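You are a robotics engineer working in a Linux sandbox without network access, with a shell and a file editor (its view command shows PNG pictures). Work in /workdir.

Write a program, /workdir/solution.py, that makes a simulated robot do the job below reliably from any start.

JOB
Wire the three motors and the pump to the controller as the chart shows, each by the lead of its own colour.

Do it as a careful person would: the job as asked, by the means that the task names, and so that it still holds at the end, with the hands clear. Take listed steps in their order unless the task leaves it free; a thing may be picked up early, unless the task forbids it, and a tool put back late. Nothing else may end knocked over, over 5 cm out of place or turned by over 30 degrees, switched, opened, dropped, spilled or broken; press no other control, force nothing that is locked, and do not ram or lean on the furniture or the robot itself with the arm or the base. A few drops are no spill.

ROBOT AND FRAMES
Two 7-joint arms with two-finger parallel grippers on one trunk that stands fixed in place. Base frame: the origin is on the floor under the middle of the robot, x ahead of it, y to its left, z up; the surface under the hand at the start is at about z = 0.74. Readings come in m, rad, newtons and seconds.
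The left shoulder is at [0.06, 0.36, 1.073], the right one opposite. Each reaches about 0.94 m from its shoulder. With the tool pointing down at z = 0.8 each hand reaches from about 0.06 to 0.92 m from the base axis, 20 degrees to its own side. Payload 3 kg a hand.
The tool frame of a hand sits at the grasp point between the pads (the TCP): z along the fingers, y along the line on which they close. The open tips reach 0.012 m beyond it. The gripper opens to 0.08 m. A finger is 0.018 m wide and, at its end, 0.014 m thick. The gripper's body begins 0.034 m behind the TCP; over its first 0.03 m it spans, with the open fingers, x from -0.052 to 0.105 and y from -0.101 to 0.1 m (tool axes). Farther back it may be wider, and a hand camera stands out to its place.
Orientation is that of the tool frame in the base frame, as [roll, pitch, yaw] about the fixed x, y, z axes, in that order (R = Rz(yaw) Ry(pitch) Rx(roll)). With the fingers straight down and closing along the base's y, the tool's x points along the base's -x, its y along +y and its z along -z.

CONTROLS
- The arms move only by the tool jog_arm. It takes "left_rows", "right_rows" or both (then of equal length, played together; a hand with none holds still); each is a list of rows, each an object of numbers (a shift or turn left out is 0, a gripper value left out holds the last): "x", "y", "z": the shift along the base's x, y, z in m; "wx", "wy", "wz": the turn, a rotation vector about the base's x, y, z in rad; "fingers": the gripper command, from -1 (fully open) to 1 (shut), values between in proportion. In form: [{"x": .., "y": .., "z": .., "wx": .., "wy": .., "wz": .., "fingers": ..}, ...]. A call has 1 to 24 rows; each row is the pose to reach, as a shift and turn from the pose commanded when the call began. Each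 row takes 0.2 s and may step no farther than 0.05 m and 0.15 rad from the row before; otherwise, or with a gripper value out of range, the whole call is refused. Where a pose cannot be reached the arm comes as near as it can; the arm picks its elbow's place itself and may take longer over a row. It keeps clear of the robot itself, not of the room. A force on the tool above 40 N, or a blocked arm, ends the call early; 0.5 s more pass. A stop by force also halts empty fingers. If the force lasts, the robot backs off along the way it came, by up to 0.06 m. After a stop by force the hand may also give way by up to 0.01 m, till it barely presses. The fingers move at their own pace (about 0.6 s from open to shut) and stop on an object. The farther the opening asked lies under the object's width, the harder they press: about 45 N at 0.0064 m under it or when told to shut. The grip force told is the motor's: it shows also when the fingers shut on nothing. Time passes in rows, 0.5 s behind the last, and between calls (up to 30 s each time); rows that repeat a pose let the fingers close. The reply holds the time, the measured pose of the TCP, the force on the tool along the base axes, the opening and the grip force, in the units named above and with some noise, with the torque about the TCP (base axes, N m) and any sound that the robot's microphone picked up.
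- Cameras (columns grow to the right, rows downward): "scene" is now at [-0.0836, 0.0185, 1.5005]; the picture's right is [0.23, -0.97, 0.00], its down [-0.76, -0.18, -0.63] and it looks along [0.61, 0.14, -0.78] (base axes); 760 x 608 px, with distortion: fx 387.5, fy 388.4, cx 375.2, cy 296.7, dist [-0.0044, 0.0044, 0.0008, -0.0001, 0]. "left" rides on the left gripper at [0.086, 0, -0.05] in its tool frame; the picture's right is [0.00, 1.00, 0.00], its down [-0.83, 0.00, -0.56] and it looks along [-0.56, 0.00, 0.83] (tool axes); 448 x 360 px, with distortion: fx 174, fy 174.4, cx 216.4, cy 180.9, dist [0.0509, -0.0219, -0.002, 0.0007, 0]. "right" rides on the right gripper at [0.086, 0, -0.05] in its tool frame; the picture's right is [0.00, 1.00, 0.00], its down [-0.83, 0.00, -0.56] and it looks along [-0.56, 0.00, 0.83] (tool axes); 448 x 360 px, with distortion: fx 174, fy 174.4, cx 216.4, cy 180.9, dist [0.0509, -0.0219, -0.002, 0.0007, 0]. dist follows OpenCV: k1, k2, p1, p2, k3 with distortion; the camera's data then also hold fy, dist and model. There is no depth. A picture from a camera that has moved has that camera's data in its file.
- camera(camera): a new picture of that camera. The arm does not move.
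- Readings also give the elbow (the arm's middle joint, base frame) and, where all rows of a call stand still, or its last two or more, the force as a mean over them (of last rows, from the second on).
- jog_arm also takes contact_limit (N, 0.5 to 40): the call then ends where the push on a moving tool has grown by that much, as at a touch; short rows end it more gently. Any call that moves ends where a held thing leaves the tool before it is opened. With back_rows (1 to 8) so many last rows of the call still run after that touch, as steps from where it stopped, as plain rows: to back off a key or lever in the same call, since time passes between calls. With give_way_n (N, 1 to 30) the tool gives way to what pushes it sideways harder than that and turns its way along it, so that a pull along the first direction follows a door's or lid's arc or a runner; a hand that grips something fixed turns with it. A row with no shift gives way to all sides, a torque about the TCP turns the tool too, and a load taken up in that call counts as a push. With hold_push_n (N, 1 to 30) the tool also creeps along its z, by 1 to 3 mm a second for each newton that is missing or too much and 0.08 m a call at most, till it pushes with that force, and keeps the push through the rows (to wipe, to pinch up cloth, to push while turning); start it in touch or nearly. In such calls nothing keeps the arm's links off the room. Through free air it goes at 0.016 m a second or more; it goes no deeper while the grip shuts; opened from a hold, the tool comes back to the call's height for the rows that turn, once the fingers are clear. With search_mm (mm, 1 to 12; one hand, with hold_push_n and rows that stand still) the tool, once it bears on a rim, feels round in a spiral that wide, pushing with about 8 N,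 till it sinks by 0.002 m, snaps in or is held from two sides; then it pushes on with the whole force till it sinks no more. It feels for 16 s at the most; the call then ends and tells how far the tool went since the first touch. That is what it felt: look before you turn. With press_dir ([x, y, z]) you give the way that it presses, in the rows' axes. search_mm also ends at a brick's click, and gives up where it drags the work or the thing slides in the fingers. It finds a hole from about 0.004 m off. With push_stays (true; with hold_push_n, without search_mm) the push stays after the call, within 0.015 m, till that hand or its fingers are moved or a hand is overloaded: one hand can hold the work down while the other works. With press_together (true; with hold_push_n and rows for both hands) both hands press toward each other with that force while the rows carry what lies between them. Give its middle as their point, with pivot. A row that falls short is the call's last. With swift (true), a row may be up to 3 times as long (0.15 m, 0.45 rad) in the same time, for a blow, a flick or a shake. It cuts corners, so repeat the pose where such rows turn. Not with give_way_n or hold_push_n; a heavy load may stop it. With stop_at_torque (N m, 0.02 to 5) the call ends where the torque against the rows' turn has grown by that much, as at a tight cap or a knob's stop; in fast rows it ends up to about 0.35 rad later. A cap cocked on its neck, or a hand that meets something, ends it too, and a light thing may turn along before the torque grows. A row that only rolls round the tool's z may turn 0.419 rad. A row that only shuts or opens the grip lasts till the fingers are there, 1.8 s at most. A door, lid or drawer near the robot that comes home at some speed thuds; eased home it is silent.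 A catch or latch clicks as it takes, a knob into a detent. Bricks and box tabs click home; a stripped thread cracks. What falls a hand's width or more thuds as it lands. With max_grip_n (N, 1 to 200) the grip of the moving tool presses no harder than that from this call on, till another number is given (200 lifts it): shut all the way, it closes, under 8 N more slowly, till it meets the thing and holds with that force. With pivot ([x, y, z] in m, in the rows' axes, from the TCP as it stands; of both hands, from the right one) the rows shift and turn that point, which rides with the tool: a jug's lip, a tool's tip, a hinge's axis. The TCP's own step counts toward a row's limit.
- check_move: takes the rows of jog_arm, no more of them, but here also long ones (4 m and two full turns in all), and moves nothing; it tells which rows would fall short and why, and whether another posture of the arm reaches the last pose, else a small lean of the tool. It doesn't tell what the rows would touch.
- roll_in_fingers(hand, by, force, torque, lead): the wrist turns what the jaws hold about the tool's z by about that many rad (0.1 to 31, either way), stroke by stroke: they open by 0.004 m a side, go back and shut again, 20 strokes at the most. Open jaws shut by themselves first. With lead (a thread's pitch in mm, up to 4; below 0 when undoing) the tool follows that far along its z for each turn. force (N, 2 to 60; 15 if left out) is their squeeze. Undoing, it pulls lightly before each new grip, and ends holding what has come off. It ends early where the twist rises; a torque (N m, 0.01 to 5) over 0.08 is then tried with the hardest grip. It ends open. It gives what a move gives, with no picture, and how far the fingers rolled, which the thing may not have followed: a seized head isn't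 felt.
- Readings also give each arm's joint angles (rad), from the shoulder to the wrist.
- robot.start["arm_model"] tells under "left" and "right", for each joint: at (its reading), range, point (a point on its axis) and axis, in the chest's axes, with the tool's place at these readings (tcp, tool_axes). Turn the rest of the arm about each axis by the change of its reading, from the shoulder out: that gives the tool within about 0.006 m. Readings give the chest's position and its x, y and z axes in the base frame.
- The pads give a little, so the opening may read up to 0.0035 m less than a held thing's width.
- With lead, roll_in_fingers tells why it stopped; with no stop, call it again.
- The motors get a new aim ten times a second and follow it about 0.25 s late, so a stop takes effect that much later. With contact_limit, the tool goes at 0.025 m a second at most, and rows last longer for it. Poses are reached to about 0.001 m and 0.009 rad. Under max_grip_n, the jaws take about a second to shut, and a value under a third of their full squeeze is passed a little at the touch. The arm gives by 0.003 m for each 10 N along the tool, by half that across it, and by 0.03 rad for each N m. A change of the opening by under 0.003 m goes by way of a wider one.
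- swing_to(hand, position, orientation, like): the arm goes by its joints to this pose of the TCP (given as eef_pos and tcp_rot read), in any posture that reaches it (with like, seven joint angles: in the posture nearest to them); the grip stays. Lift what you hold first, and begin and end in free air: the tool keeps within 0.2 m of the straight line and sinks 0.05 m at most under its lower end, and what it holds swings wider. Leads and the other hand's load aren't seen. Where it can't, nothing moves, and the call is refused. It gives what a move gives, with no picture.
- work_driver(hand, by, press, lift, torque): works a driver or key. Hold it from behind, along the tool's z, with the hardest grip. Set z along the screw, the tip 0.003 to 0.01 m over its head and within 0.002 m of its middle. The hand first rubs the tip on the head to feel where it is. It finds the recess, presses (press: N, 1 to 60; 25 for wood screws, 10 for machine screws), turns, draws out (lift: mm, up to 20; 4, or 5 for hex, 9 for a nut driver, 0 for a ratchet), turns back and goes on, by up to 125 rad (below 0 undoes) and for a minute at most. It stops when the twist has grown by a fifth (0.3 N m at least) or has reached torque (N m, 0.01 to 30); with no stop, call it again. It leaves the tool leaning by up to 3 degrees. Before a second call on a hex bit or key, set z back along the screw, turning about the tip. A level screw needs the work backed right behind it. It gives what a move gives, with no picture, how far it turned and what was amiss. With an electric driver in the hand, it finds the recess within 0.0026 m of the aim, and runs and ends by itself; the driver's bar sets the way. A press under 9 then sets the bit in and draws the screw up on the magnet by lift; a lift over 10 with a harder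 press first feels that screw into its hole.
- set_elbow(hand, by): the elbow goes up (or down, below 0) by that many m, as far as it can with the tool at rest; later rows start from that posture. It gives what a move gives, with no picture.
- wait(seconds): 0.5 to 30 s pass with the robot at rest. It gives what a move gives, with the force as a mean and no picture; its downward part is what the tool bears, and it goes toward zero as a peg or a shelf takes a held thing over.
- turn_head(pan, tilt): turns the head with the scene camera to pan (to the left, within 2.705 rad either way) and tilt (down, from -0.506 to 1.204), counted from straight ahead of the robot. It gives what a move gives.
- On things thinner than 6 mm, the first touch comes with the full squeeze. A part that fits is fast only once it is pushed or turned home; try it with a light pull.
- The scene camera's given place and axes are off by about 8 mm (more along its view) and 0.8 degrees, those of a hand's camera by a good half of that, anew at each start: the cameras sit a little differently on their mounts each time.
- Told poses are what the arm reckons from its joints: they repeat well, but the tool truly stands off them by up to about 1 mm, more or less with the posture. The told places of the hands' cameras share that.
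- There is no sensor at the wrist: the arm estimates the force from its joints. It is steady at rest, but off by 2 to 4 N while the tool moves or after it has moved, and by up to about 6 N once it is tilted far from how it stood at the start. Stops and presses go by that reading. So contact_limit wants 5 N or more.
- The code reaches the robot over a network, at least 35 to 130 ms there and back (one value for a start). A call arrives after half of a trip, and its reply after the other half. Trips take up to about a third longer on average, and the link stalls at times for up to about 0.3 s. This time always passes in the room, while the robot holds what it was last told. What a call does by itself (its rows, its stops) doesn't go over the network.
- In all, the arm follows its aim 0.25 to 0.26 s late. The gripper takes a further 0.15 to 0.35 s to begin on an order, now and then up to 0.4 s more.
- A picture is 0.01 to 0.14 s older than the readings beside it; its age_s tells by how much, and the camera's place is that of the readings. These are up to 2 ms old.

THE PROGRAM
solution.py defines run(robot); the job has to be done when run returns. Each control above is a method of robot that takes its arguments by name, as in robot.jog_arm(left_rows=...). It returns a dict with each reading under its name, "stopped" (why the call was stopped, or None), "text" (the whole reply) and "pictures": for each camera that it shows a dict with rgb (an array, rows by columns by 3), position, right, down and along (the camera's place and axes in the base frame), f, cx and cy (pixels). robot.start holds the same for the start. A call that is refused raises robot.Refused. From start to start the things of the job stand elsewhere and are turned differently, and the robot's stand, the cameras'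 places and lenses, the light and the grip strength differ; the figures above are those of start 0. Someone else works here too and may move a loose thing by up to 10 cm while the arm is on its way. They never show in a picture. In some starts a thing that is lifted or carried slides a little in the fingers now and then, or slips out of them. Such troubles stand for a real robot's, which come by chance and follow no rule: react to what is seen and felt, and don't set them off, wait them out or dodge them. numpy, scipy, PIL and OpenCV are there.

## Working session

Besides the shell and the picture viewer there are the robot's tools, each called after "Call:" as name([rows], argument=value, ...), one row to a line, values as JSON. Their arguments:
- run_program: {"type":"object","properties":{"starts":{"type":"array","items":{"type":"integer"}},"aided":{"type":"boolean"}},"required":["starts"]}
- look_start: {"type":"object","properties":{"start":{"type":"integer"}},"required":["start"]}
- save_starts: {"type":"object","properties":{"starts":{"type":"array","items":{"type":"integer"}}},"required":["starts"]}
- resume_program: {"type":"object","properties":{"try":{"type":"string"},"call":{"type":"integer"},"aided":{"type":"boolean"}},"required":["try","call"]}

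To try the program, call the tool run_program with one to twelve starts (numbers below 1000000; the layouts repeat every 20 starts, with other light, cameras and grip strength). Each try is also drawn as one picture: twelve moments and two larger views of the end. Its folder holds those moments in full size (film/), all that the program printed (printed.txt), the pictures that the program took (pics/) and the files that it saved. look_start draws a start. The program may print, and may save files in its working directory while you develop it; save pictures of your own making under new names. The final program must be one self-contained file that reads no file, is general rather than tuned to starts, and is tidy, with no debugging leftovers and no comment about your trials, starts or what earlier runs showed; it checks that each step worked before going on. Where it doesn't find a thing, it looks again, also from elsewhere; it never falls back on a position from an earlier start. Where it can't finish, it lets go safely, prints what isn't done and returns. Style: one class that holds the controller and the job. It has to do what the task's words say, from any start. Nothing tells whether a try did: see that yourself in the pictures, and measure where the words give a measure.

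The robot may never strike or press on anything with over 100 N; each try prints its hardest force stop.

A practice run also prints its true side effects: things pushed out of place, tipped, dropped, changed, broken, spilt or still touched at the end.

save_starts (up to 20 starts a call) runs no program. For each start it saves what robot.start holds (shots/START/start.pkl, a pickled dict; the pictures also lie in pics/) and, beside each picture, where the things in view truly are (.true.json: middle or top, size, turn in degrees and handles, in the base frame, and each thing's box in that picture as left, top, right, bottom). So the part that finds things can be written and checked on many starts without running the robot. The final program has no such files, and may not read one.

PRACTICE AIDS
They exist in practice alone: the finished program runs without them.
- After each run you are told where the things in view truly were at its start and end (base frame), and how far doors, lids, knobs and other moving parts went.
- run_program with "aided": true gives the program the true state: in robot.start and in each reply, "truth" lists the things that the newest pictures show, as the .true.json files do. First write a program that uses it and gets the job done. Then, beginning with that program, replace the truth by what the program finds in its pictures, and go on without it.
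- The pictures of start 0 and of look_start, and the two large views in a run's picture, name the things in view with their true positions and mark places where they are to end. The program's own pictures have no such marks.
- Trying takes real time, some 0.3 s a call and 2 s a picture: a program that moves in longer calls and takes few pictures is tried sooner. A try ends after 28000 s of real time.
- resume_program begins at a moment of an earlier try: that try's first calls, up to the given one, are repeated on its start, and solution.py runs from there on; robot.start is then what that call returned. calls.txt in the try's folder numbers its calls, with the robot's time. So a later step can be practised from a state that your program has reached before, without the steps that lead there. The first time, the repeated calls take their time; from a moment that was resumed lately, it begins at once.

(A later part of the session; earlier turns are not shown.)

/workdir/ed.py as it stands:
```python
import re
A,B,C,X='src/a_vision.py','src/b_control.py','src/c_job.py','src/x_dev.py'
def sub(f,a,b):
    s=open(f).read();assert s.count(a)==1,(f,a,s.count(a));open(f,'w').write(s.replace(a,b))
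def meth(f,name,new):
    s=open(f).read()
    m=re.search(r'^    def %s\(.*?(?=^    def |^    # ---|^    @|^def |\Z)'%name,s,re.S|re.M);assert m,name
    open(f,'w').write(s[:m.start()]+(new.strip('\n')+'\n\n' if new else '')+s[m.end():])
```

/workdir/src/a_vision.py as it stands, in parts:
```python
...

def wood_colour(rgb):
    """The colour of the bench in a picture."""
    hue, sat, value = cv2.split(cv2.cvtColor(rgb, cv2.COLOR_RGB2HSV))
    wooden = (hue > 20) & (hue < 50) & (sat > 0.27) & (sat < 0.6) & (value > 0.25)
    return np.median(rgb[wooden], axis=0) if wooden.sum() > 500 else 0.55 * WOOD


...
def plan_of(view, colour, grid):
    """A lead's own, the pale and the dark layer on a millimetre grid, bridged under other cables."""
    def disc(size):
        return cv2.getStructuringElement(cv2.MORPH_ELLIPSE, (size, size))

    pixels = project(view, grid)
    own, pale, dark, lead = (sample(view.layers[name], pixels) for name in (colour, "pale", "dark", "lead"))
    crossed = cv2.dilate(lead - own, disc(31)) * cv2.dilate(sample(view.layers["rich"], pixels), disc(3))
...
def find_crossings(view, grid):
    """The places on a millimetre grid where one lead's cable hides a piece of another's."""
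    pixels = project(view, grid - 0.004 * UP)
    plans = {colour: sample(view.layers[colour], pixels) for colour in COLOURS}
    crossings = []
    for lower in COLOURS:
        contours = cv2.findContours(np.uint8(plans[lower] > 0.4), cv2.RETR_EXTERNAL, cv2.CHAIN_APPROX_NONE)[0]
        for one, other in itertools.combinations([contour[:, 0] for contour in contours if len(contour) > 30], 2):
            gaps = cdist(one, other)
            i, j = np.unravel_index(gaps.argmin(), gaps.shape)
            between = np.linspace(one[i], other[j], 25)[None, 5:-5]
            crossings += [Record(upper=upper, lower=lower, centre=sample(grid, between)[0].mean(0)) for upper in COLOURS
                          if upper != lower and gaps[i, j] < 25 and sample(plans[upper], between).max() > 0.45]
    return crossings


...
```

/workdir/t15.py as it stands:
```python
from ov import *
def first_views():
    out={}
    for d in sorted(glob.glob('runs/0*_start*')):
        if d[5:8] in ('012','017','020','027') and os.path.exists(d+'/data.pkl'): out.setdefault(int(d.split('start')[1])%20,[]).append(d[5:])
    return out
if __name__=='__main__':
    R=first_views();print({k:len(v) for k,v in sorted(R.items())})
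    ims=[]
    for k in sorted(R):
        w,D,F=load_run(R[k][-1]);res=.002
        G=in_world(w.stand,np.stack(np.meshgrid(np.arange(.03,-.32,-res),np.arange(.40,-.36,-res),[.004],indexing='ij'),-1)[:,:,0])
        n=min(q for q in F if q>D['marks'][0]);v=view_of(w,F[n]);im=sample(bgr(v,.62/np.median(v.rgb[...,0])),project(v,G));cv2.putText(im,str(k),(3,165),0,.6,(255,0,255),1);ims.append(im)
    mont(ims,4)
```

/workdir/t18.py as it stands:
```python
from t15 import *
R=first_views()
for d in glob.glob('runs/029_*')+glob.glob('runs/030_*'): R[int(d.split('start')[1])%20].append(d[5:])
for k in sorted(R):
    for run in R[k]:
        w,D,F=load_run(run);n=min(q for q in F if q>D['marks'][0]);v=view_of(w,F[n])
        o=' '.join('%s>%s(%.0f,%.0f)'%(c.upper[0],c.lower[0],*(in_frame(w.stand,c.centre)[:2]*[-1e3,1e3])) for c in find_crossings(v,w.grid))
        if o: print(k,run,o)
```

```bash
cd /workdir && python3 - <<'EOF'
from ed import *
sub(A,'''        contours = cv2.findContours(np.uint8(plans[lower] > 0.4), cv2.RETR_EXTERNAL, cv2.CHAIN_APPROX_NONE)[0]
''','''        lead = np.uint8(plans[lower] > 0.4)
        cable = np.uint8(lead > cv2.dilate(cv2.erode(lead, disc(13)), disc(21)))
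        contours = cv2.findContours(cable, cv2.RETR_EXTERNAL, cv2.CHAIN_APPROX_NONE)[0]
''')
sub(A,"gaps[i, j] < 25","gaps[i, j] < 35")
sub(A,'''    def disc(size):
        return cv2.getStructuringElement(cv2.MORPH_ELLIPSE, (size, size))

''','')
sub(A,'''def wood_colour(rgb):''','''def disc(size):
    return cv2.getStructuringElement(cv2.MORPH_ELLIPSE, (size, size))


def wood_colour(rgb):''')
EOF
python3 t18.py | grep -v -E "^(0|8) "
```

```text
7 012_start7 g>b(157,-158) r>y(133,215) r>y(158,272) r>y(184,209)
7 020_start67 g>b(156,-157) r>y(134,214) r>y(160,272) r>y(186,208)
7 027_start107 r>y(131,209) r>y(155,265) r>y(181,204)
10 017_start50 y>r(81,242) r>y(100,201)
10 027_start110 y>r(79,241) r>y(98,201)
10 029_start110 y>r(79,243) r>y(99,203)
11 020_start71 g>b(152,-168)
11 027_start111 g>b(152,-170) g>b(146,-265)
15 020_start75 y>r(158,108) y>r(152,171) y>r(210,169) g>b(154,-293) g>b(162,-244) r>y(201,232)
15 027_start115 y>r(158,110) y>r(150,175) y>r(208,173) r>y(198,235)
15 027_start135 y>r(158,117) y>r(150,173) y>r(208,172) g>b(158,-287) g>b(167,-242) r>y(199,236)
15 027_start155 y>r(156,111) y>r(148,174) y>r(206,173) r>y(197,236)
15 029_start135 y>r(157,116) y>r(151,172) y>r(208,170) g>b(157,-292) g>b(166,-244) r>y(199,234)
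15 030_start135 y>r(159,110) y>r(150,172) y>r(209,171) g>b(157,-291) g>b(166,-244) r>y(200,234)
15 030_start155 y>r(158,109) y>r(151,173) y>r(208,171) r>y(199,234)
15 030_start115 y>r(158,109) y>r(150,173) y>r(207,170) g>b(168,-250) r>y(198,233)
```

```bash
cd /workdir && cat mk.sh ed.py q.sh l.sh && wc -l src/* && cat src/a_vision.py
```

```text
#!/bin/bash
cd /workdir; cat src/a_vision.py src/b_control.py src/c_job.py src/${1:-x_dev}.py > solution.py; python3 -c "import solution"
import re
A,B,C,X='src/a_vision.py','src/b_control.py','src/c_job.py','src/x_dev.py'
def sub(f,a,b):
    s=open(f).read();assert s.count(a)==1,(f,a,s.count(a));open(f,'w').write(s.replace(a,b))
def meth(f,name,new):
    s=open(f).read()
    m=re.search(r'^    def %s\(.*?(?=^    def |^    # ---|^    @|^def |\Z)'%name,s,re.S|re.M);assert m,name
    open(f,'w').write(s[:m.start()]+(new.strip('\n')+'\n\n' if new else '')+s[m.end():])
#!/bin/bash
# short report: only the unusual lines of each run of a batch
for d in runs/$1_start*; do f=$d/printed.txt; echo "== ${d#runs/} steps $(grep -c ' S ' $f) layouts $(grep -c layout $f) lays $(grep -c ' lay ' $f) $(grep ' end' $f)"; grep -E "FAILED|PULL|NOLIFT|13\.[0-9]$|UNSOUND|AIM|UNPLUG|MISSING|~|Not done|Error|rror" $f | sed 's/  *$//' | cut -c1-150 | head -${2:-12}; done
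#!/bin/bash
./p.sh $1 | awk -F'[# ]' -v a=$2 -v b=$3 '$2>=a && $2<=b' | cut -c1-${4:-130}
   473 src/a_vision.py
   380 src/b_control.py
   615 src/c_job.py
    93 src/x_cal.py
    85 src/x_dev.py
   103 src/x_exp.py
     8 src/x_peek.py
   109 src/x_res.py
    28 src/x_survey.py
    19 src/x_wrist.py
     4 src/z_run.py
  1917 total
"""Wire the three motors and the pump to the controller, each by the lead of its own colour.

The chart joins every device to the controller socket of the same colour. The program
measures the eight sockets with the hand cameras, calibrating these on the way, and then
takes the plugs one at a time: look, grasp, check the grasp, push home until it snaps.
A plug that cannot be grasped squarely where it lies is first laid where it can. At the
end every socket is inspected, and a plug that does not look seated is pressed in again.

A tool pose is the array [x, y, z, yaw, tilt]: at yaw 0 the hand's camera looks along the
base's x, and a positive tilt swings the fingertips ahead. A plug's own x points along its
nose and its y across its width. Lengths are in metres and angles in radians.
"""
import itertools
from contextlib import suppress
from functools import partial
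from operator import attrgetter
from types import SimpleNamespace as Record

import cv2
import numpy as np
from scipy.optimize import least_squares
from scipy.spatial.distance import cdist
from scipy.spatial.transform import Rotation

COLOURS = ("red", "blue", "yellow", "green")
SIDE = {"left": 1, "right": -1}
UP = np.array([0.0, 0.0, 1.0])
ORIGIN = Record(centre=np.zeros(3), axes=np.eye(3))

# The parts, as boxes given by their lowest and highest corner.
BODY = np.array([[-0.012, -0.009, -0.007], [0.012, 0.009, 0.007]])
NOSE = np.array([[0.012, -0.006, -0.003], [0.021, 0.006, 0.003]])
BOOT = np.array([[-0.021, -0.003, -0.003], [-0.012, 0.003, 0.003]])
TAIL = np.array([[-0.08, -0.006, -0.005], [-0.012, 0.006, 0.003]])
FRAME = np.array([[0.0, -0.0131, -0.0111], [0.0, 0.0131, 0.0111]])
SEATED = np.array([[-0.045, -0.009, -0.007], [0.0, 0.009, 0.007]])
DEVICES = np.array([[[-0.012, -0.33, 0.0], [0.3, 0.33, 0.006]], [[0.0, -0.32, 0.0], [0.3, 0.32, 0.075]],
                    [[0.0, -0.09, 0.0], [0.3, 0.09, 0.086]], [[0.045, -0.32, 0.0], [0.3, 0.32, 0.096]],
                    [[0.085, -1.0, 0.0], [0.3, 1.0, 1.0]]])
WORK_AREA = np.array([[-0.32, -0.4, 0.007], [0.0, 0.5, 0.007]])
FINGER_FRONT = np.array([0.009, 0.0, 0.0])
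BENCH_Z = 0.74
SOCKET_HEIGHT = 0.045
LOOK_HEIGHT = 0.095
LEAD_LENGTH = 0.5
WOOD = np.array([1.0, 0.83, 0.60])

# Limits on the work with any one lead.
PATIENCE = 5  # fruitless steps before stronger measures are taken
STEPS_PER_TURN = 10  # steps before the other leads get their turn
STEPS_PER_INSPECTION = 6
MOST_STEPS = 20
MOST_LIFTS = 3


# ---------------------------------------------------------------- geometry

def wrapped(angle):
    return (angle + np.pi) % (2 * np.pi) - np.pi


def heading(yaw):
    return np.array([np.cos(yaw), np.sin(yaw), 0.0])


def yaw_of(vector):
    return np.arctan2(vector[1], vector[0])


def turned(yaw, pitch=0.0, roll=0.0):
    return Rotation.from_euler("xyz", [roll, pitch, yaw]).as_matrix()


def tool_axes(pose):
    return turned(pose[3], -pose[4]) * [-1, 1, -1]


def shifted(pose, shift):
    return np.r_[pose[:3] + shift, pose[3:]]


def corners(box):
    return np.array(list(itertools.product(*box.T)))


def in_world(thing, points):
    return thing.centre + points @ thing.axes.T


def in_frame(thing, points):
    return (points - thing.centre) @ thing.axes


def nudged(thing, change):
    """A copy of a thing, shifted and turned by six numbers in its own axes."""
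    axes = thing.axes @ Rotation.from_rotvec(change[3:]).as_matrix()
    return Record(**{**vars(thing), "centre": in_world(thing, change[:3]), "axes": axes})


def carried(thing, old, new):
    """A copy of a thing that rode along while a frame went from its old place to a new one."""
    return Record(**{**vars(thing), "centre": in_world(new, in_frame(old, thing.centre)),
                     "axes": new.axes @ old.axes.T @ thing.axes})


def pitch_between(one, other):
    return Rotation.from_matrix(one.axes.T @ other.axes).as_rotvec()[1]


def apart(one, other):
    return np.linalg.norm(one.centre - other.centre)


def bend_of(plug):
    """About where the lead of a lying plug doubles back."""
    return plug.centre - LEAD_LENGTH / 2 * heading(plug.yaw)


def box_distance(box, points):
    return np.linalg.norm(points - np.clip(points, box[0], box[1]), axis=-1)


def lattice(box, spacing):
    """Points that fill a box."""
    ticks = [np.linspace(a, b, int(np.ceil((b - a) / spacing)) + 1) for a, b in np.transpose(box)]
    return np.stack(np.meshgrid(*ticks, indexing="ij"), -1).reshape(-1, 3)


# ---------------------------------------------------------------- pictures

def camera_frame(picture):
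    axes = np.transpose([picture["right"], picture["down"], picture["along"]])
    return Record(centre=np.array(picture["position"], float), axes=Rotation.from_matrix(axes).as_matrix())


def project(view, points):
    seen = in_frame(view, points)
    depth = np.maximum(seen[..., 2], 1e-3)
    x, y = np.clip(seen[..., 0] / depth, -5, 5), np.clip(seen[..., 1] / depth, -5, 5)
    r2 = np.minimum(x * x + y * y, 3.0)
    k1, k2, p1, p2, k3 = view.dist
    gain = 1 + r2 * (k1 + r2 * (k2 + r2 * k3))
    bent = np.stack([x * gain + 2 * p1 * x * y + p2 * (r2 + 2 * x * x),
                     y * gain + 2 * p2 * x * y + p1 * (r2 + 2 * y * y)], -1)
    return bent * np.diag(view.matrix)[:2] + view.matrix[:2, 2]


def ray(view, pixel):
    flat = cv2.undistortPoints(np.array([[pixel]], float), view.matrix, view.dist).ravel()
    return view.axes @ np.r_[flat, 1.0]


def sample(image, pixels):
    """The image's values at a two-dimensional array of pixels; 0 outside it."""
    return cv2.remap(image, pixels.astype(np.float32), None, cv2.INTER_LINEAR)


def ramp(value, zero, one):
    return np.clip((value - zero) / (one - zero), 0, 1)


def disc(size):
    return cv2.getStructuringElement(cv2.MORPH_ELLIPSE, (size, size))


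def wood_colour(rgb):
    """The colour of the bench in a picture."""
    hue, sat, value = cv2.split(cv2.cvtColor(rgb, cv2.COLOR_RGB2HSV))
    wooden = (hue > 20) & (hue < 50) & (sat > 0.27) & (sat < 0.6) & (value > 0.25)
    return np.median(rgb[wooden], axis=0) if wooden.sum() > 500 else 0.55 * WOOD


def colour_layers(rgb):
    """How much each pixel looks like a lead, the bench, a pale nose or a dark part."""
    hue, sat, value = cv2.split(cv2.cvtColor(cv2.GaussianBlur(rgb, (0, 0), 0.7), cv2.COLOR_RGB2HSV))
    value = value / float(wood_colour(rgb)[0])

    def near(middle, span):
        return ramp(np.abs((hue - middle + 180) % 360 - 180), span + 4, span - 4)

    vivid = ramp(sat * value, 0.07, 0.15)
    layers = {"red": np.minimum(near(357, 18), ramp(sat, 0.38, 0.52)),
              "blue": np.minimum(near(222, 28), ramp(sat, 0.28, 0.44)),
              "green": np.minimum(near(132, 45), ramp(sat, 0.26, 0.42)),
              "yellow": np.minimum(near(47, 12), ramp(sat * hue / 60, 0.36, 0.48))}
    layers = {colour: np.minimum(layer, vivid) for colour, layer in layers.items()}
    layers["lead"] = np.max(list(layers.values()), axis=0)
    plain = 1 - layers["lead"]
    layers["rich"] = ramp(sat, 0.5, 0.6) * vivid
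    layers["pale"] = ramp(sat, 0.33, 0.18) * ramp(value, 0.45, 0.7)
    layers["dark"] = ramp(value, 0.7, 0.45) * plain
    layers["wood"] = near(35, 16) * ramp(sat, 0.15, 0.25) * ramp(value, 0.3, 0.42) * plain
    layers["seen"] = np.ones_like(plain)
    return layers


def silhouette(view, thing, shape, grow):
    """A mask of the picture where a convex part of a thing is, grown by so many pixels."""
    pixels = np.int32(np.round(8 * project(view, in_world(thing, shape))))
    mask = cv2.fillConvexPoly(np.zeros(view.rgb.shape[:2], np.uint8), cv2.convexHull(pixels), 1, shift=3)
    return np.float32(cv2.dilate(mask, np.ones((2 * grow + 1,) * 2, np.uint8)))


def outline(view, thing, shape):
    """Evenly spaced points on a convex part's outline, and its normals there in the picture."""
    pixels = project(view, in_world(thing, shape))
    hull = cv2.convexHull(np.float32(pixels), returnPoints=False).ravel()
    hull = np.r_[hull, hull[0]]
    edges = np.diff(pixels[hull], axis=0)
    lengths = np.linalg.norm(edges, axis=1) + 1e-9
    marks = np.r_[0, np.cumsum(lengths)]
    stops = np.linspace(0, marks[-1], int(np.clip(marks[-1] / 2, 8, 80)) + 2)[1:-1]
    points = np.transpose([np.interp(stops, marks, column) for column in shape[hull].T])
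    normals = edges[:, ::-1] * [1, -1] / lengths[:, None]
    return points, normals[np.searchsorted(marks, stops) - 1]


def outline_hits(view, thing, shape, layer, reach, hidden=None):
    """Where a layer of the picture has the edge that belongs to each point of an outline."""
    points, normals = outline(view, thing, shape)
    start = project(view, in_world(thing, points))
    shown = np.ones(len(start), bool) if hidden is None else sample(hidden, start[None])[0] < 0.5

    def across(image, steps):
        return sample(image, start[:, None] + steps[..., None] * normals[:, None])

    steps = np.arange(-reach, reach + 1.5, 0.25)
    inside = across(view.layers[layer], steps[None]) > 0.5
    gaps = np.where(inside[:, :-1] & ~inside[:, 1:], np.abs(steps[:-1] - 0.5), np.inf)
    offsets = steps[gaps.argmin(1)] - 0.25
    for _ in range(3):
        window = offsets[:, None] + np.linspace(-2, 2, 17)
        profile = across(view.rgb, window)
        outer = profile[:, -3:].mean(1, keepdims=True)
        contrast = profile[:, :3].mean(1, keepdims=True) - outer
        filled = ((profile - outer) * contrast).sum(2) / ((contrast ** 2).sum(2) + 1e-6)
        offsets = offsets + 4.25 * (np.clip(filled, 0, 1).mean(1) - 0.5)
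    hits = start + offsets[:, None] * normals
    found = shown & np.isfinite(gaps.min(1)) & (np.abs(offsets) < reach)
    found &= across(view.layers["seen"], window).min(1) > 0.99
    return Record(points=points[found], normals=normals[found], pixels=hits[found], tried=shown.sum())


def edge_misses(view, thing, hits):
    return ((project(view, in_world(thing, hits.points)) - hits.pixels) * hits.normals).sum(1)


def tempered(misses, scale):
    """Residuals in which outliers count for little."""
    return np.sign(misses) * np.sqrt(np.log1p((misses / scale) ** 2))


def plug_shapes():
    """The plug's rounded body, its nose and its tapering boot as sets of points."""
    rounding = np.array([way for way in itertools.product((-1, 0, 1), repeat=3) if any(way)])
    rounding = 0.0012 * rounding / np.linalg.norm(rounding, axis=1, keepdims=True)
    body = (corners(BODY - 0.0012 * np.sign(BODY))[:, None] + rounding).reshape(-1, 3)
    boot = [[x, radius * np.cos(angle), radius * np.sin(angle)]
            for x, radius in ((-0.012, 0.0038), (-0.021, 0.0026)) for angle in np.radians(range(0, 360, 30))]
    return body, corners(NOSE), np.array(boot)


def fit_plug(view, plug, freedom):
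    """Move a plug until its outlines fit the picture; `fit` is the share of them that does."""
    change, freedom = np.zeros(6), np.array(freedom)
    body, nose, boot = plug_shapes()
    parts = [(boot, "dark"), (body, plug.colour), (nose, "pale")]
    if in_frame(plug, view.centre)[0] > 0:
        parts.reverse()

    def misses(change, all_hits):
        moved = nudged(plug, change * freedom)
        return np.concatenate([edge_misses(view, moved, hits) for hits in all_hits])

    for reach in (5, 3, 1.5):
        moved = nudged(plug, change * freedom)
        all_hits, nearer = [], np.zeros_like(view.layers["seen"])
        for shape, layer in parts:
            all_hits.append(outline_hits(view, moved, shape, layer, reach, hidden=nearer))
            nearer += silhouette(view, moved, shape, 1)
        change = least_squares(lambda x: np.r_[tempered(misses(x, all_hits), reach / 2), x], change).x
    fitted = nudged(plug, change * freedom)
    fitted.fit = (np.abs(misses(change, all_hits)) < 0.8).sum() / sum(hits.tried for hits in all_hits)
    return fitted


def mouth_cover(view, plug):
    """The strength of colour over a socket's mouth as a share of its frame's.

    A plug that is home hides the dark mouth and gives more than 1; one that is ajar shows a
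    little of its pale nose and gives less.
    """
    def chroma(left, up, width, height):
        patch = lattice([[0, -width / 2, -height / 2], [0, width / 2, height / 2]], 0.001) + [BODY[1, 0], left, up]
        return sample(strength, project(view, in_world(plug, patch[None])))

    strength = np.ptp(view.rgb, axis=2) * view.layers[plug.colour]
    frame = np.median([chroma(left, 0, 0.003, 0.016) for left in (0.0105, -0.0105)])
    mouth = min(chroma(left, up, 0.006, 0.002).mean() for left in (0.003, 0, -0.003) for up in (0.002, 0, -0.002))
    return mouth / (frame + 0.01)


def plug_stencil(axes, sight, size):
    """Weights on the lead, pale and dark layers that a plug leaves in a millimetre plan."""
    def shadow(box):
        points = corners(box) @ axes.T
        flat = (points - np.outer(points[:, 2] / sight[2], sight))[:, 1::-1] * 1000 + size // 2
        image = np.zeros((size, size), np.uint8)
        return cv2.fillConvexPoly(image, cv2.convexHull(np.int32(np.round(flat * 8))), 1, shift=3) > 0

    body, nose, boot = shadow(BODY - 0.0004 * np.sign(BODY)), shadow(NOSE), shadow(BOOT)
    if axes[:, 0] @ sight < 0:
        body, boot = body & ~nose, boot & ~body
    else:
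        body, nose = body & ~boot, nose & ~body
    rim = (cv2.dilate(np.uint8(body), np.ones((7, 7), np.uint8)) > 0) & ~body
    return np.dstack([body / body.sum() - 0.5 * rim / rim.sum(),
                      0.5 * (nose - 0.5 * boot) / max(nose.sum(), 50),
                      0.3 * (boot - 0.2 * nose) / max(boot.sum(), 30)]).astype(np.float32)


def plan_of(view, colour, grid):
    """A lead's own, the pale and the dark layer on a millimetre grid, bridged under other cables."""
    pixels = project(view, grid)
    own, pale, dark, lead = (sample(view.layers[name], pixels) for name in (colour, "pale", "dark", "lead"))
    crossed = cv2.dilate(lead - own, disc(31)) * cv2.dilate(sample(view.layers["rich"], pixels), disc(3))
    bridged = cv2.morphologyEx(own, cv2.MORPH_CLOSE, disc(17)) * np.maximum(crossed, cv2.dilate(lead - own, disc(5)))
    veiled = 0.45 * cv2.morphologyEx(lead - own, cv2.MORPH_TOPHAT, disc(11))
    return np.dstack([np.max([own, bridged, veiled], axis=0), pale, dark])


def match_plug(view, colour, near, span):
    """The lying plug that best explains the picture within span millimetres of a point."""
    size = 65
    ticks = np.arange(-(size // 2) - span, size // 2 + span + 1) / 1000
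    grid = near + np.stack(np.meshgrid(ticks, ticks, [0.0], indexing="ij"), -1)[:, :, 0]
    plan = plan_of(view, colour, grid)

    def best_at(yaw):
        scores = cv2.matchTemplate(plan, plug_stencil(turned(yaw), near - view.centre, size), cv2.TM_CCORR)
        _, score, _, (column, row) = cv2.minMaxLoc(scores)
        return Record(colour=colour, centre=grid[row + size // 2, column + size // 2], axes=turned(yaw),
                      yaw=wrapped(yaw), score=score, view=view)

    rough = max(map(best_at, np.radians(np.arange(0, 360, 12))), key=attrgetter("score"))
    return max(map(best_at, rough.yaw + np.radians(np.arange(-8, 9, 2))), key=attrgetter("score"))


def find_plugs(view, grid):
    """The plugs that lie within a millimetre grid of points at their height."""
    plugs = []
    for colour in COLOURS:
        mask = np.uint8(plan_of(view, colour, grid)[..., 0] > 0.5)
        thickness = cv2.distanceTransform(np.pad(mask, 1), cv2.DIST_L2, 5)[1:-1, 1:-1].copy()
        for _ in range(5):
            _, thickest, _, (column, row) = cv2.minMaxLoc(thickness)
            if thickest < 4.2:
                break
            cv2.circle(thickness, (column, row), 15, 0, -1)
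            plugs.append(match_plug(view, colour, grid[row, column], 10))
    return plugs


def cable_runs(view, colour, grid):
    """Straight stretches of a cable that lie clear of other leads, each given as if a plug lay there."""
    pixels = project(view, grid - 0.004 * UP)
    own = grid[sample(view.layers[colour], pixels) > 0.5]
    others = grid[sample(view.layers["lead"] - view.layers[colour], pixels) > 0.5]
    runs = []
    for point in own[::15]:
        near = own[np.linalg.norm(own - point, axis=1) < 0.015]
        crowd = np.sum(np.linalg.norm(others - point, axis=1) < 0.015)
        _, spread, ways = np.linalg.svd((near - near.mean(0)) / np.sqrt(len(near)), full_matrices=False)
        if len(near) > 60 and crowd < 5 and spread[1] < min(0.0035, spread[0] / 2):
            yaw = yaw_of(ways[0])
            runs.append(Record(colour=colour, centre=near.mean(0), axes=turned(yaw), yaw=yaw, view=view))
    return runs


def stray_cables(plug):
    """The leads in the plug's picture, less the plug itself and the cable right behind it."""
    own = sum(silhouette(plug.view, plug, corners(box), 3) for box in (BODY, TAIL))
    return plug.view.layers["lead"] - plug.view.layers[plug.colour] * np.minimum(own, 1)


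def find_crossings(view, grid):
    """The places on a millimetre grid where one lead's cable hides a piece of another's."""
    pixels = project(view, grid - 0.004 * UP)
    plans = {colour: sample(view.layers[colour], pixels) for colour in COLOURS}
    crossings = []
    for lower in COLOURS:
        lead = np.uint8(plans[lower] > 0.4)
        cable = np.uint8(lead > cv2.dilate(cv2.erode(lead, disc(13)), disc(21)))
        contours = cv2.findContours(cable, cv2.RETR_EXTERNAL, cv2.CHAIN_APPROX_NONE)[0]
        for one, other in itertools.combinations([contour[:, 0] for contour in contours if len(contour) > 30], 2):
            gaps = cdist(one, other)
            i, j = np.unravel_index(gaps.argmin(), gaps.shape)
            between = np.linspace(one[i], other[j], 25)[None, 5:-5]
            crossings += [Record(upper=upper, lower=lower, centre=sample(grid, between)[0].mean(0)) for upper in COLOURS
                          if upper != lower and gaps[i, j] < 35 and sample(plans[upper], between).max() > 0.45]
    return crossings


def frame_blobs(view):
    """Coloured patches of a socket's size on a dark face."""
    blobs = []
    for colour in COLOURS:
        mask = np.uint8(view.layers[colour] > 0.5)
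        for contour in cv2.findContours(mask, cv2.RETR_EXTERNAL, cv2.CHAIN_APPROX_NONE)[0]:
            if len(contour) < 12:
                continue
            patch = cv2.fillConvexPoly(np.zeros_like(mask), cv2.convexHull(contour), 1)
            rim = cv2.dilate(patch, np.ones((7, 7), np.uint8)) > cv2.dilate(patch, np.ones((3, 3), np.uint8))
            pixel = np.argwhere(patch).mean(0)[::-1]
            sight = ray(view, pixel)
            if view.layers["dark"][rim].mean() < 0.7 or sight[2] > -0.05:
                continue
            centre = view.centre + sight * (BENCH_Z + SOCKET_HEIGHT - view.centre[2]) / sight[2]
            expected = cv2.convexHull(np.float32(project(view, centre + corners(FRAME))))
            shared = cv2.intersectConvexConvex(expected, np.float32(cv2.convexHull(contour)))[0]
            if shared > 0.35 * max(cv2.contourArea(expected), patch.sum()):
                blobs.append(Record(colour=colour, centre=centre, pixel=pixel))
    return blobs


def between_fingers(views, tool):
    """The pixel midway between the open fingertips, whose edges stand still in all of a hand's pictures.

    The tool frame belongs to the last picture.
    """
    slopes = [np.hypot(*np.gradient(view.rgb, axis=(0, 1))).sum(2) for view in views]
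    strip = FINGER_FRONT + lattice([[0, -0.0625, -0.015], [0, 0.0625, 0.015]], 0.0005).reshape(251, -1, 3)
    edges = sample(np.float32(np.percentile(slopes, 25, axis=0)), project(views[-1], in_world(tool, strip)))
    shift = max(range(-40, 41), key=lambda rows: (edges * np.roll(edges[::-1], rows, axis=0)).sum())
    return project(views[-1], in_world(tool, FINGER_FRONT + [0, 0.0005 * shift / 2, 0]))


def adjust(views, tool, sockets):
    """Solve for a camera's error on its mount and for the sockets' places together."""
    middle = between_fingers(views, tool)
    freedom = np.r_[[0.003] * 3, [0.006] * 3, [0.03] * 3 * len(sockets)]

    def state(x):
        x = x * freedom
        return ([nudged(view, x[:6]) for view in views],
                [nudged(socket, np.r_[shift, 0, 0, 0]) for socket, shift in zip(sockets, x[6:].reshape(-1, 3))])

    def blob_residuals(x, pairs):
        cameras, frames = state(x)
        misses = [project(cameras[i], frames[j].centre) - pixel for i, j, pixel in pairs]
        return np.r_[6 * tempered(np.ravel(misses), 4.0), x]

    def edge_residuals(x, pairs):
        cameras, frames = state(x)
        misses = [tempered(edge_misses(cameras[i], frames[j], hits), 0.6) for i, j, hits in pairs]
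        aside = project(cameras[-1], in_world(tool, FINGER_FRONT)) - middle
        return np.concatenate(misses + [x, 10 * aside[:1]])

    pairs = [(i, j, blob.pixel) for i, view in enumerate(views) for blob in frame_blobs(view)
             for j, socket in enumerate(sockets)
             if blob.colour == socket.colour and np.linalg.norm(blob.centre - socket.centre) < 0.08]
    x = least_squares(blob_residuals, np.zeros(len(freedom)), args=(pairs,)).x
    for reach in (3, 1.5):
        cameras, frames = state(x)
        pairs = [(i, j, outline_hits(camera, frame, corners(FRAME), frame.colour, reach))
                 for i, camera in enumerate(cameras) for j, frame in enumerate(frames)
                 if np.linalg.norm(frame.centre - camera.centre) < 0.33]
        pairs = [(i, j, hits) for i, j, hits in pairs if len(hits.points) > 0.6 * hits.tried]
        x = least_squares(edge_residuals, x, args=(pairs,), max_nfev=15).x
    sightings = [sum(j == index for _, j, _ in pairs) for index in range(len(sockets))]
    return (x * freedom)[:6], [frame.centre for frame in state(x)[1]], sightings
```

```bash
cd /workdir && cat src/b_control.py
```

```text
# ---------------------------------------------------------------- the hand

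# Points on the gripper's body, its camera and one finger, in the tool frame.
PALM = np.vstack([lattice([[-0.021, -0.102, -0.034], [0.021, 0.102, -0.034]], 0.012),
                  lattice([[-0.032, -0.104, -0.064], [0.032, 0.104, -0.064]], 0.07),
                  lattice([[-0.052, -0.016, -0.064], [-0.021, 0.016, -0.034]], 0.016),
                  lattice([[0.077, -0.012, -0.056], [0.095, 0.012, -0.044]], 0.012),
                  lattice([[0.033, -0.012, -0.059], [0.105, 0.012, -0.059]], 0.012)])
FINGER = np.vstack([lattice([[-0.009, 0.0, 0.0], [0.009, 0.014, 0.012]], 0.007),
                    lattice([[-0.01, 0.0, -0.026], [0.01, 0.026, -0.013]], 0.013)])
WRIST_RANGE = 2.85


def other_hand(hand):
    return "left" if hand == "right" else "right"


def both_fingers(points, opening):
    one = points + [0, opening / 2, 0]
    return np.vstack([one, one * [1, -1, 1]])


def tool_frame(pose):
    return Record(centre=pose[:3], axes=tool_axes(pose))


def is_clear(pose, opening, obstacles, margin=0.002):
    """Whether the hand at a pose keeps off all obstacles, given as pairs of a frame and a box."""
    points = in_world(tool_frame(pose), np.vstack([PALM, both_fingers(FINGER, opening)]))
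    margins = margin + min(2 * margin, 0.003) * (np.arange(len(points)) < len(PALM))
    return all((box_distance(box, in_frame(thing, points)) > margins).all() for thing, box in obstacles)


def tip_depth(tilt):
    """How far the fingertips reach below the TCP."""
    return 0.012 * np.cos(tilt) + 0.009 * abs(np.sin(tilt))


def shoulder(hand):
    return np.array([0.06, 0.36 * SIDE[hand], 1.073])


def spare_reach(hand, pose):
    """How much farther the arm could comfortably stretch at a pose."""
    along = tool_axes(pose)[:, 2]
    span = pose[:3] - 0.207 * along - shoulder(hand)
    across = np.linalg.norm(span - (span @ along) * along) - 0.088
    return 0.695 - np.hypot(across, span @ along)


def wrist_middle(hand, point):
    return yaw_of(point - shoulder(hand)) - 0.785 * SIDE[hand]


def wrist_yaw(hand, point, yaw):
    """The same direction as yaw within the wrist's range, or None."""
    turn = wrapped(yaw - wrist_middle(hand, point))
    return wrist_middle(hand, point) + turn if abs(turn) < WRIST_RANGE else None


def within_reach(hand, pose):
    """The pose, drawn toward the shoulder and turned back as far as need be."""
    for _ in range(100):
        if spare_reach(hand, pose) > 0:
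            break
        pose = shifted(pose, 0.005 * heading(yaw_of(shoulder(hand) - pose[:3])))
    middle = wrist_middle(hand, pose[:3])
    return np.r_[pose[:3], np.clip(pose[3], middle - WRIST_RANGE, middle + WRIST_RANGE), pose[4]]


def make_grip(turn, skew, tilt, along, floor, opening, widths, cost):
    """A way to hold a lying plug.

    The tool is turned from the nose by `turn` plus `skew` and stands `along` the plug from
    its middle, with the fingertips `floor` over the bench. The fingers come down at
    `opening`, and a good hold reads an opening within `widths`.
    """
    sweep = lattice([[-0.009, 0, 0.012], [0.009, 0.004 + opening / 2, 0.012]], 0.003)
    gap = lattice([[-0.009, -opening / 2, 0.012], [0.009, opening / 2, 0.012]], 0.002)
    return Record(turn=turn, skew=skew, tilt=tilt, along=along, floor=floor, opening=opening,
                  widths=widths, cost=cost, soles=both_fingers(sweep, 0.02), gap=gap)


def square_grips(skews=(0,), floors=(0.002,), openings=(0.034,), setbacks=(0,)):
    """Grips across the plug's width that leave its nose free, the best first."""
    grips = []
    stances = ((0, 0.18, 0), (0, 0.05, 0.3), (0, 0.3, 0.4), (0, 0.45, 3),
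               (np.pi, -0.3, 0.8), (np.pi, -0.45, 1.6), (np.pi, -0.65, 4))
    for (turn, tilt, cost), skew, floor, opening, back in itertools.product(stances, skews, floors, openings, setbacks):
        along = -0.0035 - 0.009 * abs(np.sin(tilt)) - back
        cost += 5 * abs(skew) + (300 + 1000 * abs(tilt)) * (floor - 0.002) + 80 * (0.034 - opening) + 300 * abs(back)
        grips.append(make_grip(turn, skew, tilt, along, floor, opening, (0.0155, 0.0195), cost))
    return sorted(grips, key=attrgetter("cost"))


def pinching_grips():
    """Grips that serve only to move a plug: by its length, or by two opposite corners."""
    grips = []
    for turn, tilt in itertools.product((np.pi / 2, -np.pi / 2), (0, 0.3, -0.3, 0.55, -0.55)):
        for skew, opening in itertools.product((0, 0.18, -0.18), (0.038, 0.031)):
            cost = 2 + abs(tilt) + 5 * abs(skew) + 60 * (0.038 - opening)
            grips.append(make_grip(turn, skew, tilt, 0, 0.0112 - 0.003 * abs(tilt), opening, (0.021, 0.035), cost))
        for skew, floor in itertools.product((0.5, -0.5, 0.7, -0.7), (0.002, 0.0045)):
            grips.append(make_grip(turn, skew, tilt, 0.004, floor, 0.052, (0.0155, 0.04), 4 + abs(tilt) + 200 * floor))
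    return grips


def cable_grips():
    """Grips on a lying cable, the best first."""
    stances = itertools.product((0, np.pi), (0, 0.35, -0.35, 0.7, -0.7), (0, 0.25, -0.25))
    grips = [make_grip(turn, skew, tilt, 0, 0.001, 0.024 + 0.015 * abs(skew), (0.0015, 0.01), abs(skew) + abs(tilt))
             for turn, skew, tilt in stances]
    return sorted(grips, key=attrgetter("cost"))


def leans_badly(pitch, grip):
    """Whether a grip on a plug that lies at this pitch would make the hand lean badly at a socket."""
    return pitch != 0 and (grip.turn not in (0, np.pi) or not 0.05 < abs(grip.tilt) + pitch < 0.6)


def grip_pose(hand, plug, grip):
    """The tool pose for a grip on a level plug, or None where the arm cannot take it."""
    point = plug.centre + grip.along * heading(plug.yaw) + (grip.floor + tip_depth(grip.tilt) + BODY[0, 2]) * UP
    yaw = wrist_yaw(hand, point, plug.yaw + grip.turn + grip.skew)
    if yaw is not None and spare_reach(hand, np.r_[point, yaw, grip.tilt]) > 0:
        return np.r_[point, yaw, grip.tilt]
    return None


PLAIN_GRIPS = square_grips()
SEATED_GRIP = square_grips(openings=(0.023,))[0]
SQUARE_GRIPS = square_grips((0, 0.17, -0.17, 0.3, -0.3), (0.002, 0.005), (0.034, 0.028, 0.024), (0, 0.0025, -0.002))
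CARRYING_GRIPS = sorted(SQUARE_GRIPS + pinching_grips(), key=attrgetter("cost"))
CABLE_GRIPS = cable_grips()


class Wiring:
    """The arms' controller and the wiring job."""

    def __init__(self, robot):
        self.robot = robot
        self.reply = robot.start
        self.pose = {hand: np.zeros(5) for hand in SIDE}
        self.axes = {}
        self.camera = {}
        for hand in SIDE:
            self.adopt_measured(hand)
            self.camera[hand] = carried(camera_frame(robot.start["pictures"][hand]), self.tool(hand), ORIGIN)
        self.mount = dict.fromkeys(SIDE, np.zeros(6))
        self.balance = {}
        self.latched = 0
        self.pops = 0
        self.stand = None
        self.inward = None
        self.grid = None
        self.sockets = []
        self.active = None
        self.plugs = []
        self.overview = None
        self.steps = dict.fromkeys(COLOURS, 0)
        self.trouble = dict.fromkeys(COLOURS, 0)
        self.lifts_left = dict.fromkeys(COLOURS, MOST_LIFTS)
        self.beneath = {colour: set() for colour in COLOURS}
        self.held_pitch = 0.0
        self.current = None
        self.misses = []

    # ------------------------------------------------------------ control

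    def take(self, reply):
        """Keep a reply's readings, and count the plugs heard to snap in or to pop out."""
        self.reply = {**self.reply, **reply}
        sounds = " ".join(line for line in reply["text"].splitlines() if line.startswith("heard"))
        self.pops += sounds.count("pop")
        self.latched += sounds.count("snap") - sounds.count("pop")
        return reply

    def tool(self, hand):
        """The measured tool frame."""
        return Record(centre=np.array(self.reply[hand + "_eef_pos"]),
                      axes=Rotation.from_euler("xyz", self.reply[hand + "_tcp_rot"]).as_matrix())

    def opening(self, hand):
        return self.reply[hand + "_opening"]

    def adopt_measured(self, hand):
        tool = self.tool(hand)
        ahead, yaw = -tool.axes[:, 0], self.pose[hand][3]
        self.pose[hand] = np.r_[tool.centre, yaw + wrapped(yaw_of(ahead) - yaw), np.arcsin(ahead[2])]
        self.axes[hand] = tool.axes

    def jog(self, hand, poses, opening=None, **options):
        """Play poses as the rows of one call; true if the arm got to the last."""
        rows, turn = [], Rotation.identity()
        for pose in poses:
            step = (Rotation.from_matrix(tool_axes(pose) @ self.axes[hand].T) * turn.inv()).as_rotvec()
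            turn = Rotation.from_rotvec(step * 0.145 / max(np.linalg.norm(step), 0.145)) * turn
            values = np.r_[pose[:3] - self.pose[hand][:3], turn.as_rotvec()].tolist()
            rows.append(dict(zip(("x", "y", "z", "wx", "wy", "wz"), values)))
            if opening is not None:
                rows[-1]["fingers"] = float(np.clip(1 - opening / 0.04, -1, 1))
        self.take(self.robot.jog_arm(**{hand + "_rows": rows}, **options))
        if self.reply["stopped"] or "hold_push_n" in options or "out of reach" in self.reply["text"]:
            self.adopt_measured(hand)
        else:
            self.pose[hand], self.axes[hand] = np.array(poses[-1]), turn.as_matrix() @ self.axes[hand]
        return not self.reply["stopped"] and np.linalg.norm((self.pose[hand] - poses[-1])[:3]) < 0.005

    def move(self, hand, *waypoints, speed=0.2, **options):
        """Go through the waypoints in straight lines; true if nothing stopped the arm."""
        poses = [self.pose[hand]]
        for goal in waypoints:
            change = goal - poses[-1]
            rows = max(np.linalg.norm(change[:3]) / (0.2 * speed), np.linalg.norm(change[3:]) / 0.12, 1)
            poses += list(np.linspace(poses[-1], goal, int(np.ceil(rows)) + 1)[1:])
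        return all(self.jog(hand, poses[first:first + 22], **options) for first in range(1, len(poses), 22))

    def settle(self):
        self.take(self.robot.wait(seconds=0.5))

    def is_off(self, hand):
        """Whether the measured pose differs noticeably from the one asked for."""
        tool = self.tool(hand)
        return (np.linalg.norm(tool.centre - self.pose[hand][:3]) > 0.0007
                or Rotation.from_matrix(tool.axes.T @ self.axes[hand]).magnitude() > 0.01)

    def glide(self, hand, *waypoints, **options):
        """A move through free air that ends at rest and on its goal."""
        if not self.move(hand, *waypoints, **options):
            return False
        if self.is_off(hand):
            self.settle()
        if self.is_off(hand):
            self.adopt_measured(hand)
            return self.move(hand, waypoints[-1], speed=0.05)
        return True

    def travel(self, hand, goal, height=0.105, **options):
        """Go to a pose by a way that keeps above the leads and the devices."""
        start = self.pose[hand]
        way = [np.r_[pose[:2], max(pose[2], BENCH_Z + height), pose[3:]] for pose in (start, goal)]
        return self.glide(hand, *way, goal, **options)

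    def rise(self, hand, height, **options):
        return self.glide(hand, shifted(self.pose[hand], height * UP), speed=0.06, **options)

    def grip(self, hand, opening):
        return self.jog(hand, [self.pose[hand]], opening)

    def is_twisted(self, hand):
        """Whether the upper arm or the forearm has rolled far from its easy posture."""
        angles = self.reply[hand + "_joint angles"]
        return max(abs(angles[2]), abs(angles[4])) > 1.3

    def untwist(self, hand, pose):
        """Swing an arm that is high in the air to a pose, into its easy posture, if the robot can."""
        orientation = Rotation.from_matrix(tool_axes(pose)).as_euler("xyz")
        with suppress(self.robot.Refused):
            self.take(self.robot.swing_to(hand=hand, position=pose[:3].tolist(), orientation=orientation.tolist(),
                                          like=list(map(float, self.robot.start[hand + "_joint angles"]))))
            self.pose[hand] = pose
            self.adopt_measured(hand)

    def park(self, hand):
        """Take an empty hand aside, and untwist its arm there."""
        pose = np.array([0.36, 0.58 * SIDE[hand], BENCH_Z + 0.27, 0, 0])
        self.travel(hand, pose)
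        if self.is_twisted(hand):
            self.untwist(hand, pose)

    def use(self, hand):
        """Give the bench to one hand."""
        if self.active != hand:
            self.park(other_hand(hand))
            self.active = hand

    def look(self, hand):
        """A picture by a hand's camera, which is placed by the tool's reading so that the two agree."""
        picture = self.take(self.robot.camera(camera=hand))["pictures"][hand]
        rgb = picture["rgb"].astype(np.float32) / 255
        if hand not in self.balance:
            gains = WOOD / wood_colour(rgb)
            self.balance[hand] = np.float32(gains / gains[1])
        rgb *= self.balance[hand]
        matrix = np.array([[picture["f"], 0, picture["cx"]],
                           [0, picture.get("fy", picture["f"]), picture["cy"]], [0, 0, 1.0]])
        view = Record(rgb=rgb, layers=colour_layers(rgb), matrix=matrix,
                      dist=np.array(picture.get("dist", np.zeros(5)), float), **vars(self.camera[hand]))
        return nudged(carried(view, ORIGIN, self.tool(hand)), self.mount[hand])

    def look_from(self, hand, pose):
        if self.is_twisted(hand):
            self.park(hand)
        self.travel(hand, within_reach(hand, pose), opening=0.08)
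        self.settle()
        return self.look(hand)

    # ------------------------------------------------------------ the sockets

    def at_stand(self, gap, left, height, yaw=0.0, tilt=0.0):
        """A tool pose by its gap to the sockets' faces, its place along them and its height."""
        point = in_world(self.stand, np.array([-gap, left, height]))
        return np.r_[point, yaw + yaw_of(self.stand.axes[:, 0]), tilt]

    def set_stand(self):
        """Lay the stand's frame on the bench under the sockets, with x leading into them."""
        centres = np.array([socket.centre for socket in self.sockets])
        slope = np.polyfit(centres[:, 1], centres[:, 0], 1)[0]
        self.stand = Record(centre=centres.mean(0) - SOCKET_HEIGHT * UP, axes=turned(-np.arctan(slope)))
        self.inward = self.stand.axes[:, 0]
        points = lattice(WORK_AREA, 0.001)
        self.grid = in_world(self.stand, points.reshape(len(np.unique(points[:, 0])), -1, 3))
        for socket in self.sockets:
            socket.axes = self.stand.axes

    @staticmethod
    def socket_row(blobs):
        """Two sockets of each colour among the blobs that stand in one row, from right to left."""
        centres = np.array([blob.centre for blob in blobs])
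        row = []
        for a, b in itertools.combinations(centres, 2):
            if abs(a[1] - b[1]) > max(0.2, 2 * abs(a[0] - b[0])):
                off = np.abs((centres - a) @ heading(yaw_of(b - a) + np.pi / 2))
                row = max(row, [blob for blob, miss in zip(blobs, off) if miss < 0.03], key=len)
        sockets = []
        for colour in COLOURS:
            rest = np.array([blob.centre for blob in row if blob.colour == colour])
            for _ in range(2):
                if not len(rest):
                    return []
                gaps = np.abs(rest[:, 1, None] - rest[:, 1])
                gaps = gaps[(gaps < 0.025).sum(1).argmax()]
                sockets.append(Record(colour=colour, centre=np.median(rest[gaps < 0.025], axis=0),
                                      places={}, pushed=False, filled=False, cover=0.0))
                rest = rest[gaps > 0.06]
        return sorted(sockets, key=lambda socket: socket.centre[1])

    def find_stand(self):
        blobs = []
        for x, y, height in ((0.47, 0.16, 0.17), (0.53, 0.24, 0.15), (0.42, 0.05, 0.15), (0.55, 0.05, 0.2)):
            for hand, side in SIDE.items():
                self.use(hand)
                blobs += frame_blobs(self.look_from(hand, np.array([x, side * y, BENCH_Z + height, 0, 0.45])))
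            self.sockets = self.socket_row(blobs)
            if self.sockets:
                self.set_stand()
                return True
        return False

    def measure_sockets(self, hand):
        """Calibrate a hand's camera and measure the sockets that this hand can serve."""
        self.use(hand)
        side = SIDE[hand]
        ordered = self.sockets[::side]
        outer = np.mean([in_frame(self.stand, socket.centre)[1] for socket in ordered[6:]])
        views = []
        for aside in (0.0, 0.03, -0.03):
            for gap, left, height, yaw, tilt in (
                    (0.10, outer, 0.13, 0, 0.1), (0.08, outer, 0.09, -0.3 * side, 0.45),
                    (0.09, 0.07 * side, 0.12, -0.8 * side, 0.25), (0.08, 0, 0.085, 0, 0.5),
                    (0.07, 0, 0.13, 0, -0.1), (0.09, -0.04 * side, 0.12, 0.8 * side, 0.25)):
                views.append(self.look_from(hand, self.at_stand(gap, left + aside, height, yaw, tilt)))
            mount, centres, sightings = adjust(views, self.tool(hand), ordered)
            if min(sightings[2:]) >= 2:
                self.mount[hand] = mount
                for socket, centre in zip(ordered[2:], centres[2:]):
                    socket.places[hand] = centre
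                return True
        return False

    def survey_stand(self):
        for _ in range(2):
            self.mount = dict.fromkeys(self.mount, np.zeros(6))
            if self.find_stand() and all(self.measure_sockets(hand) for hand in ("right", "left")):
                for socket in self.sockets:
                    socket.centre = np.mean(list(socket.places.values()), axis=0)
                self.set_stand()
                return True
        return False
```

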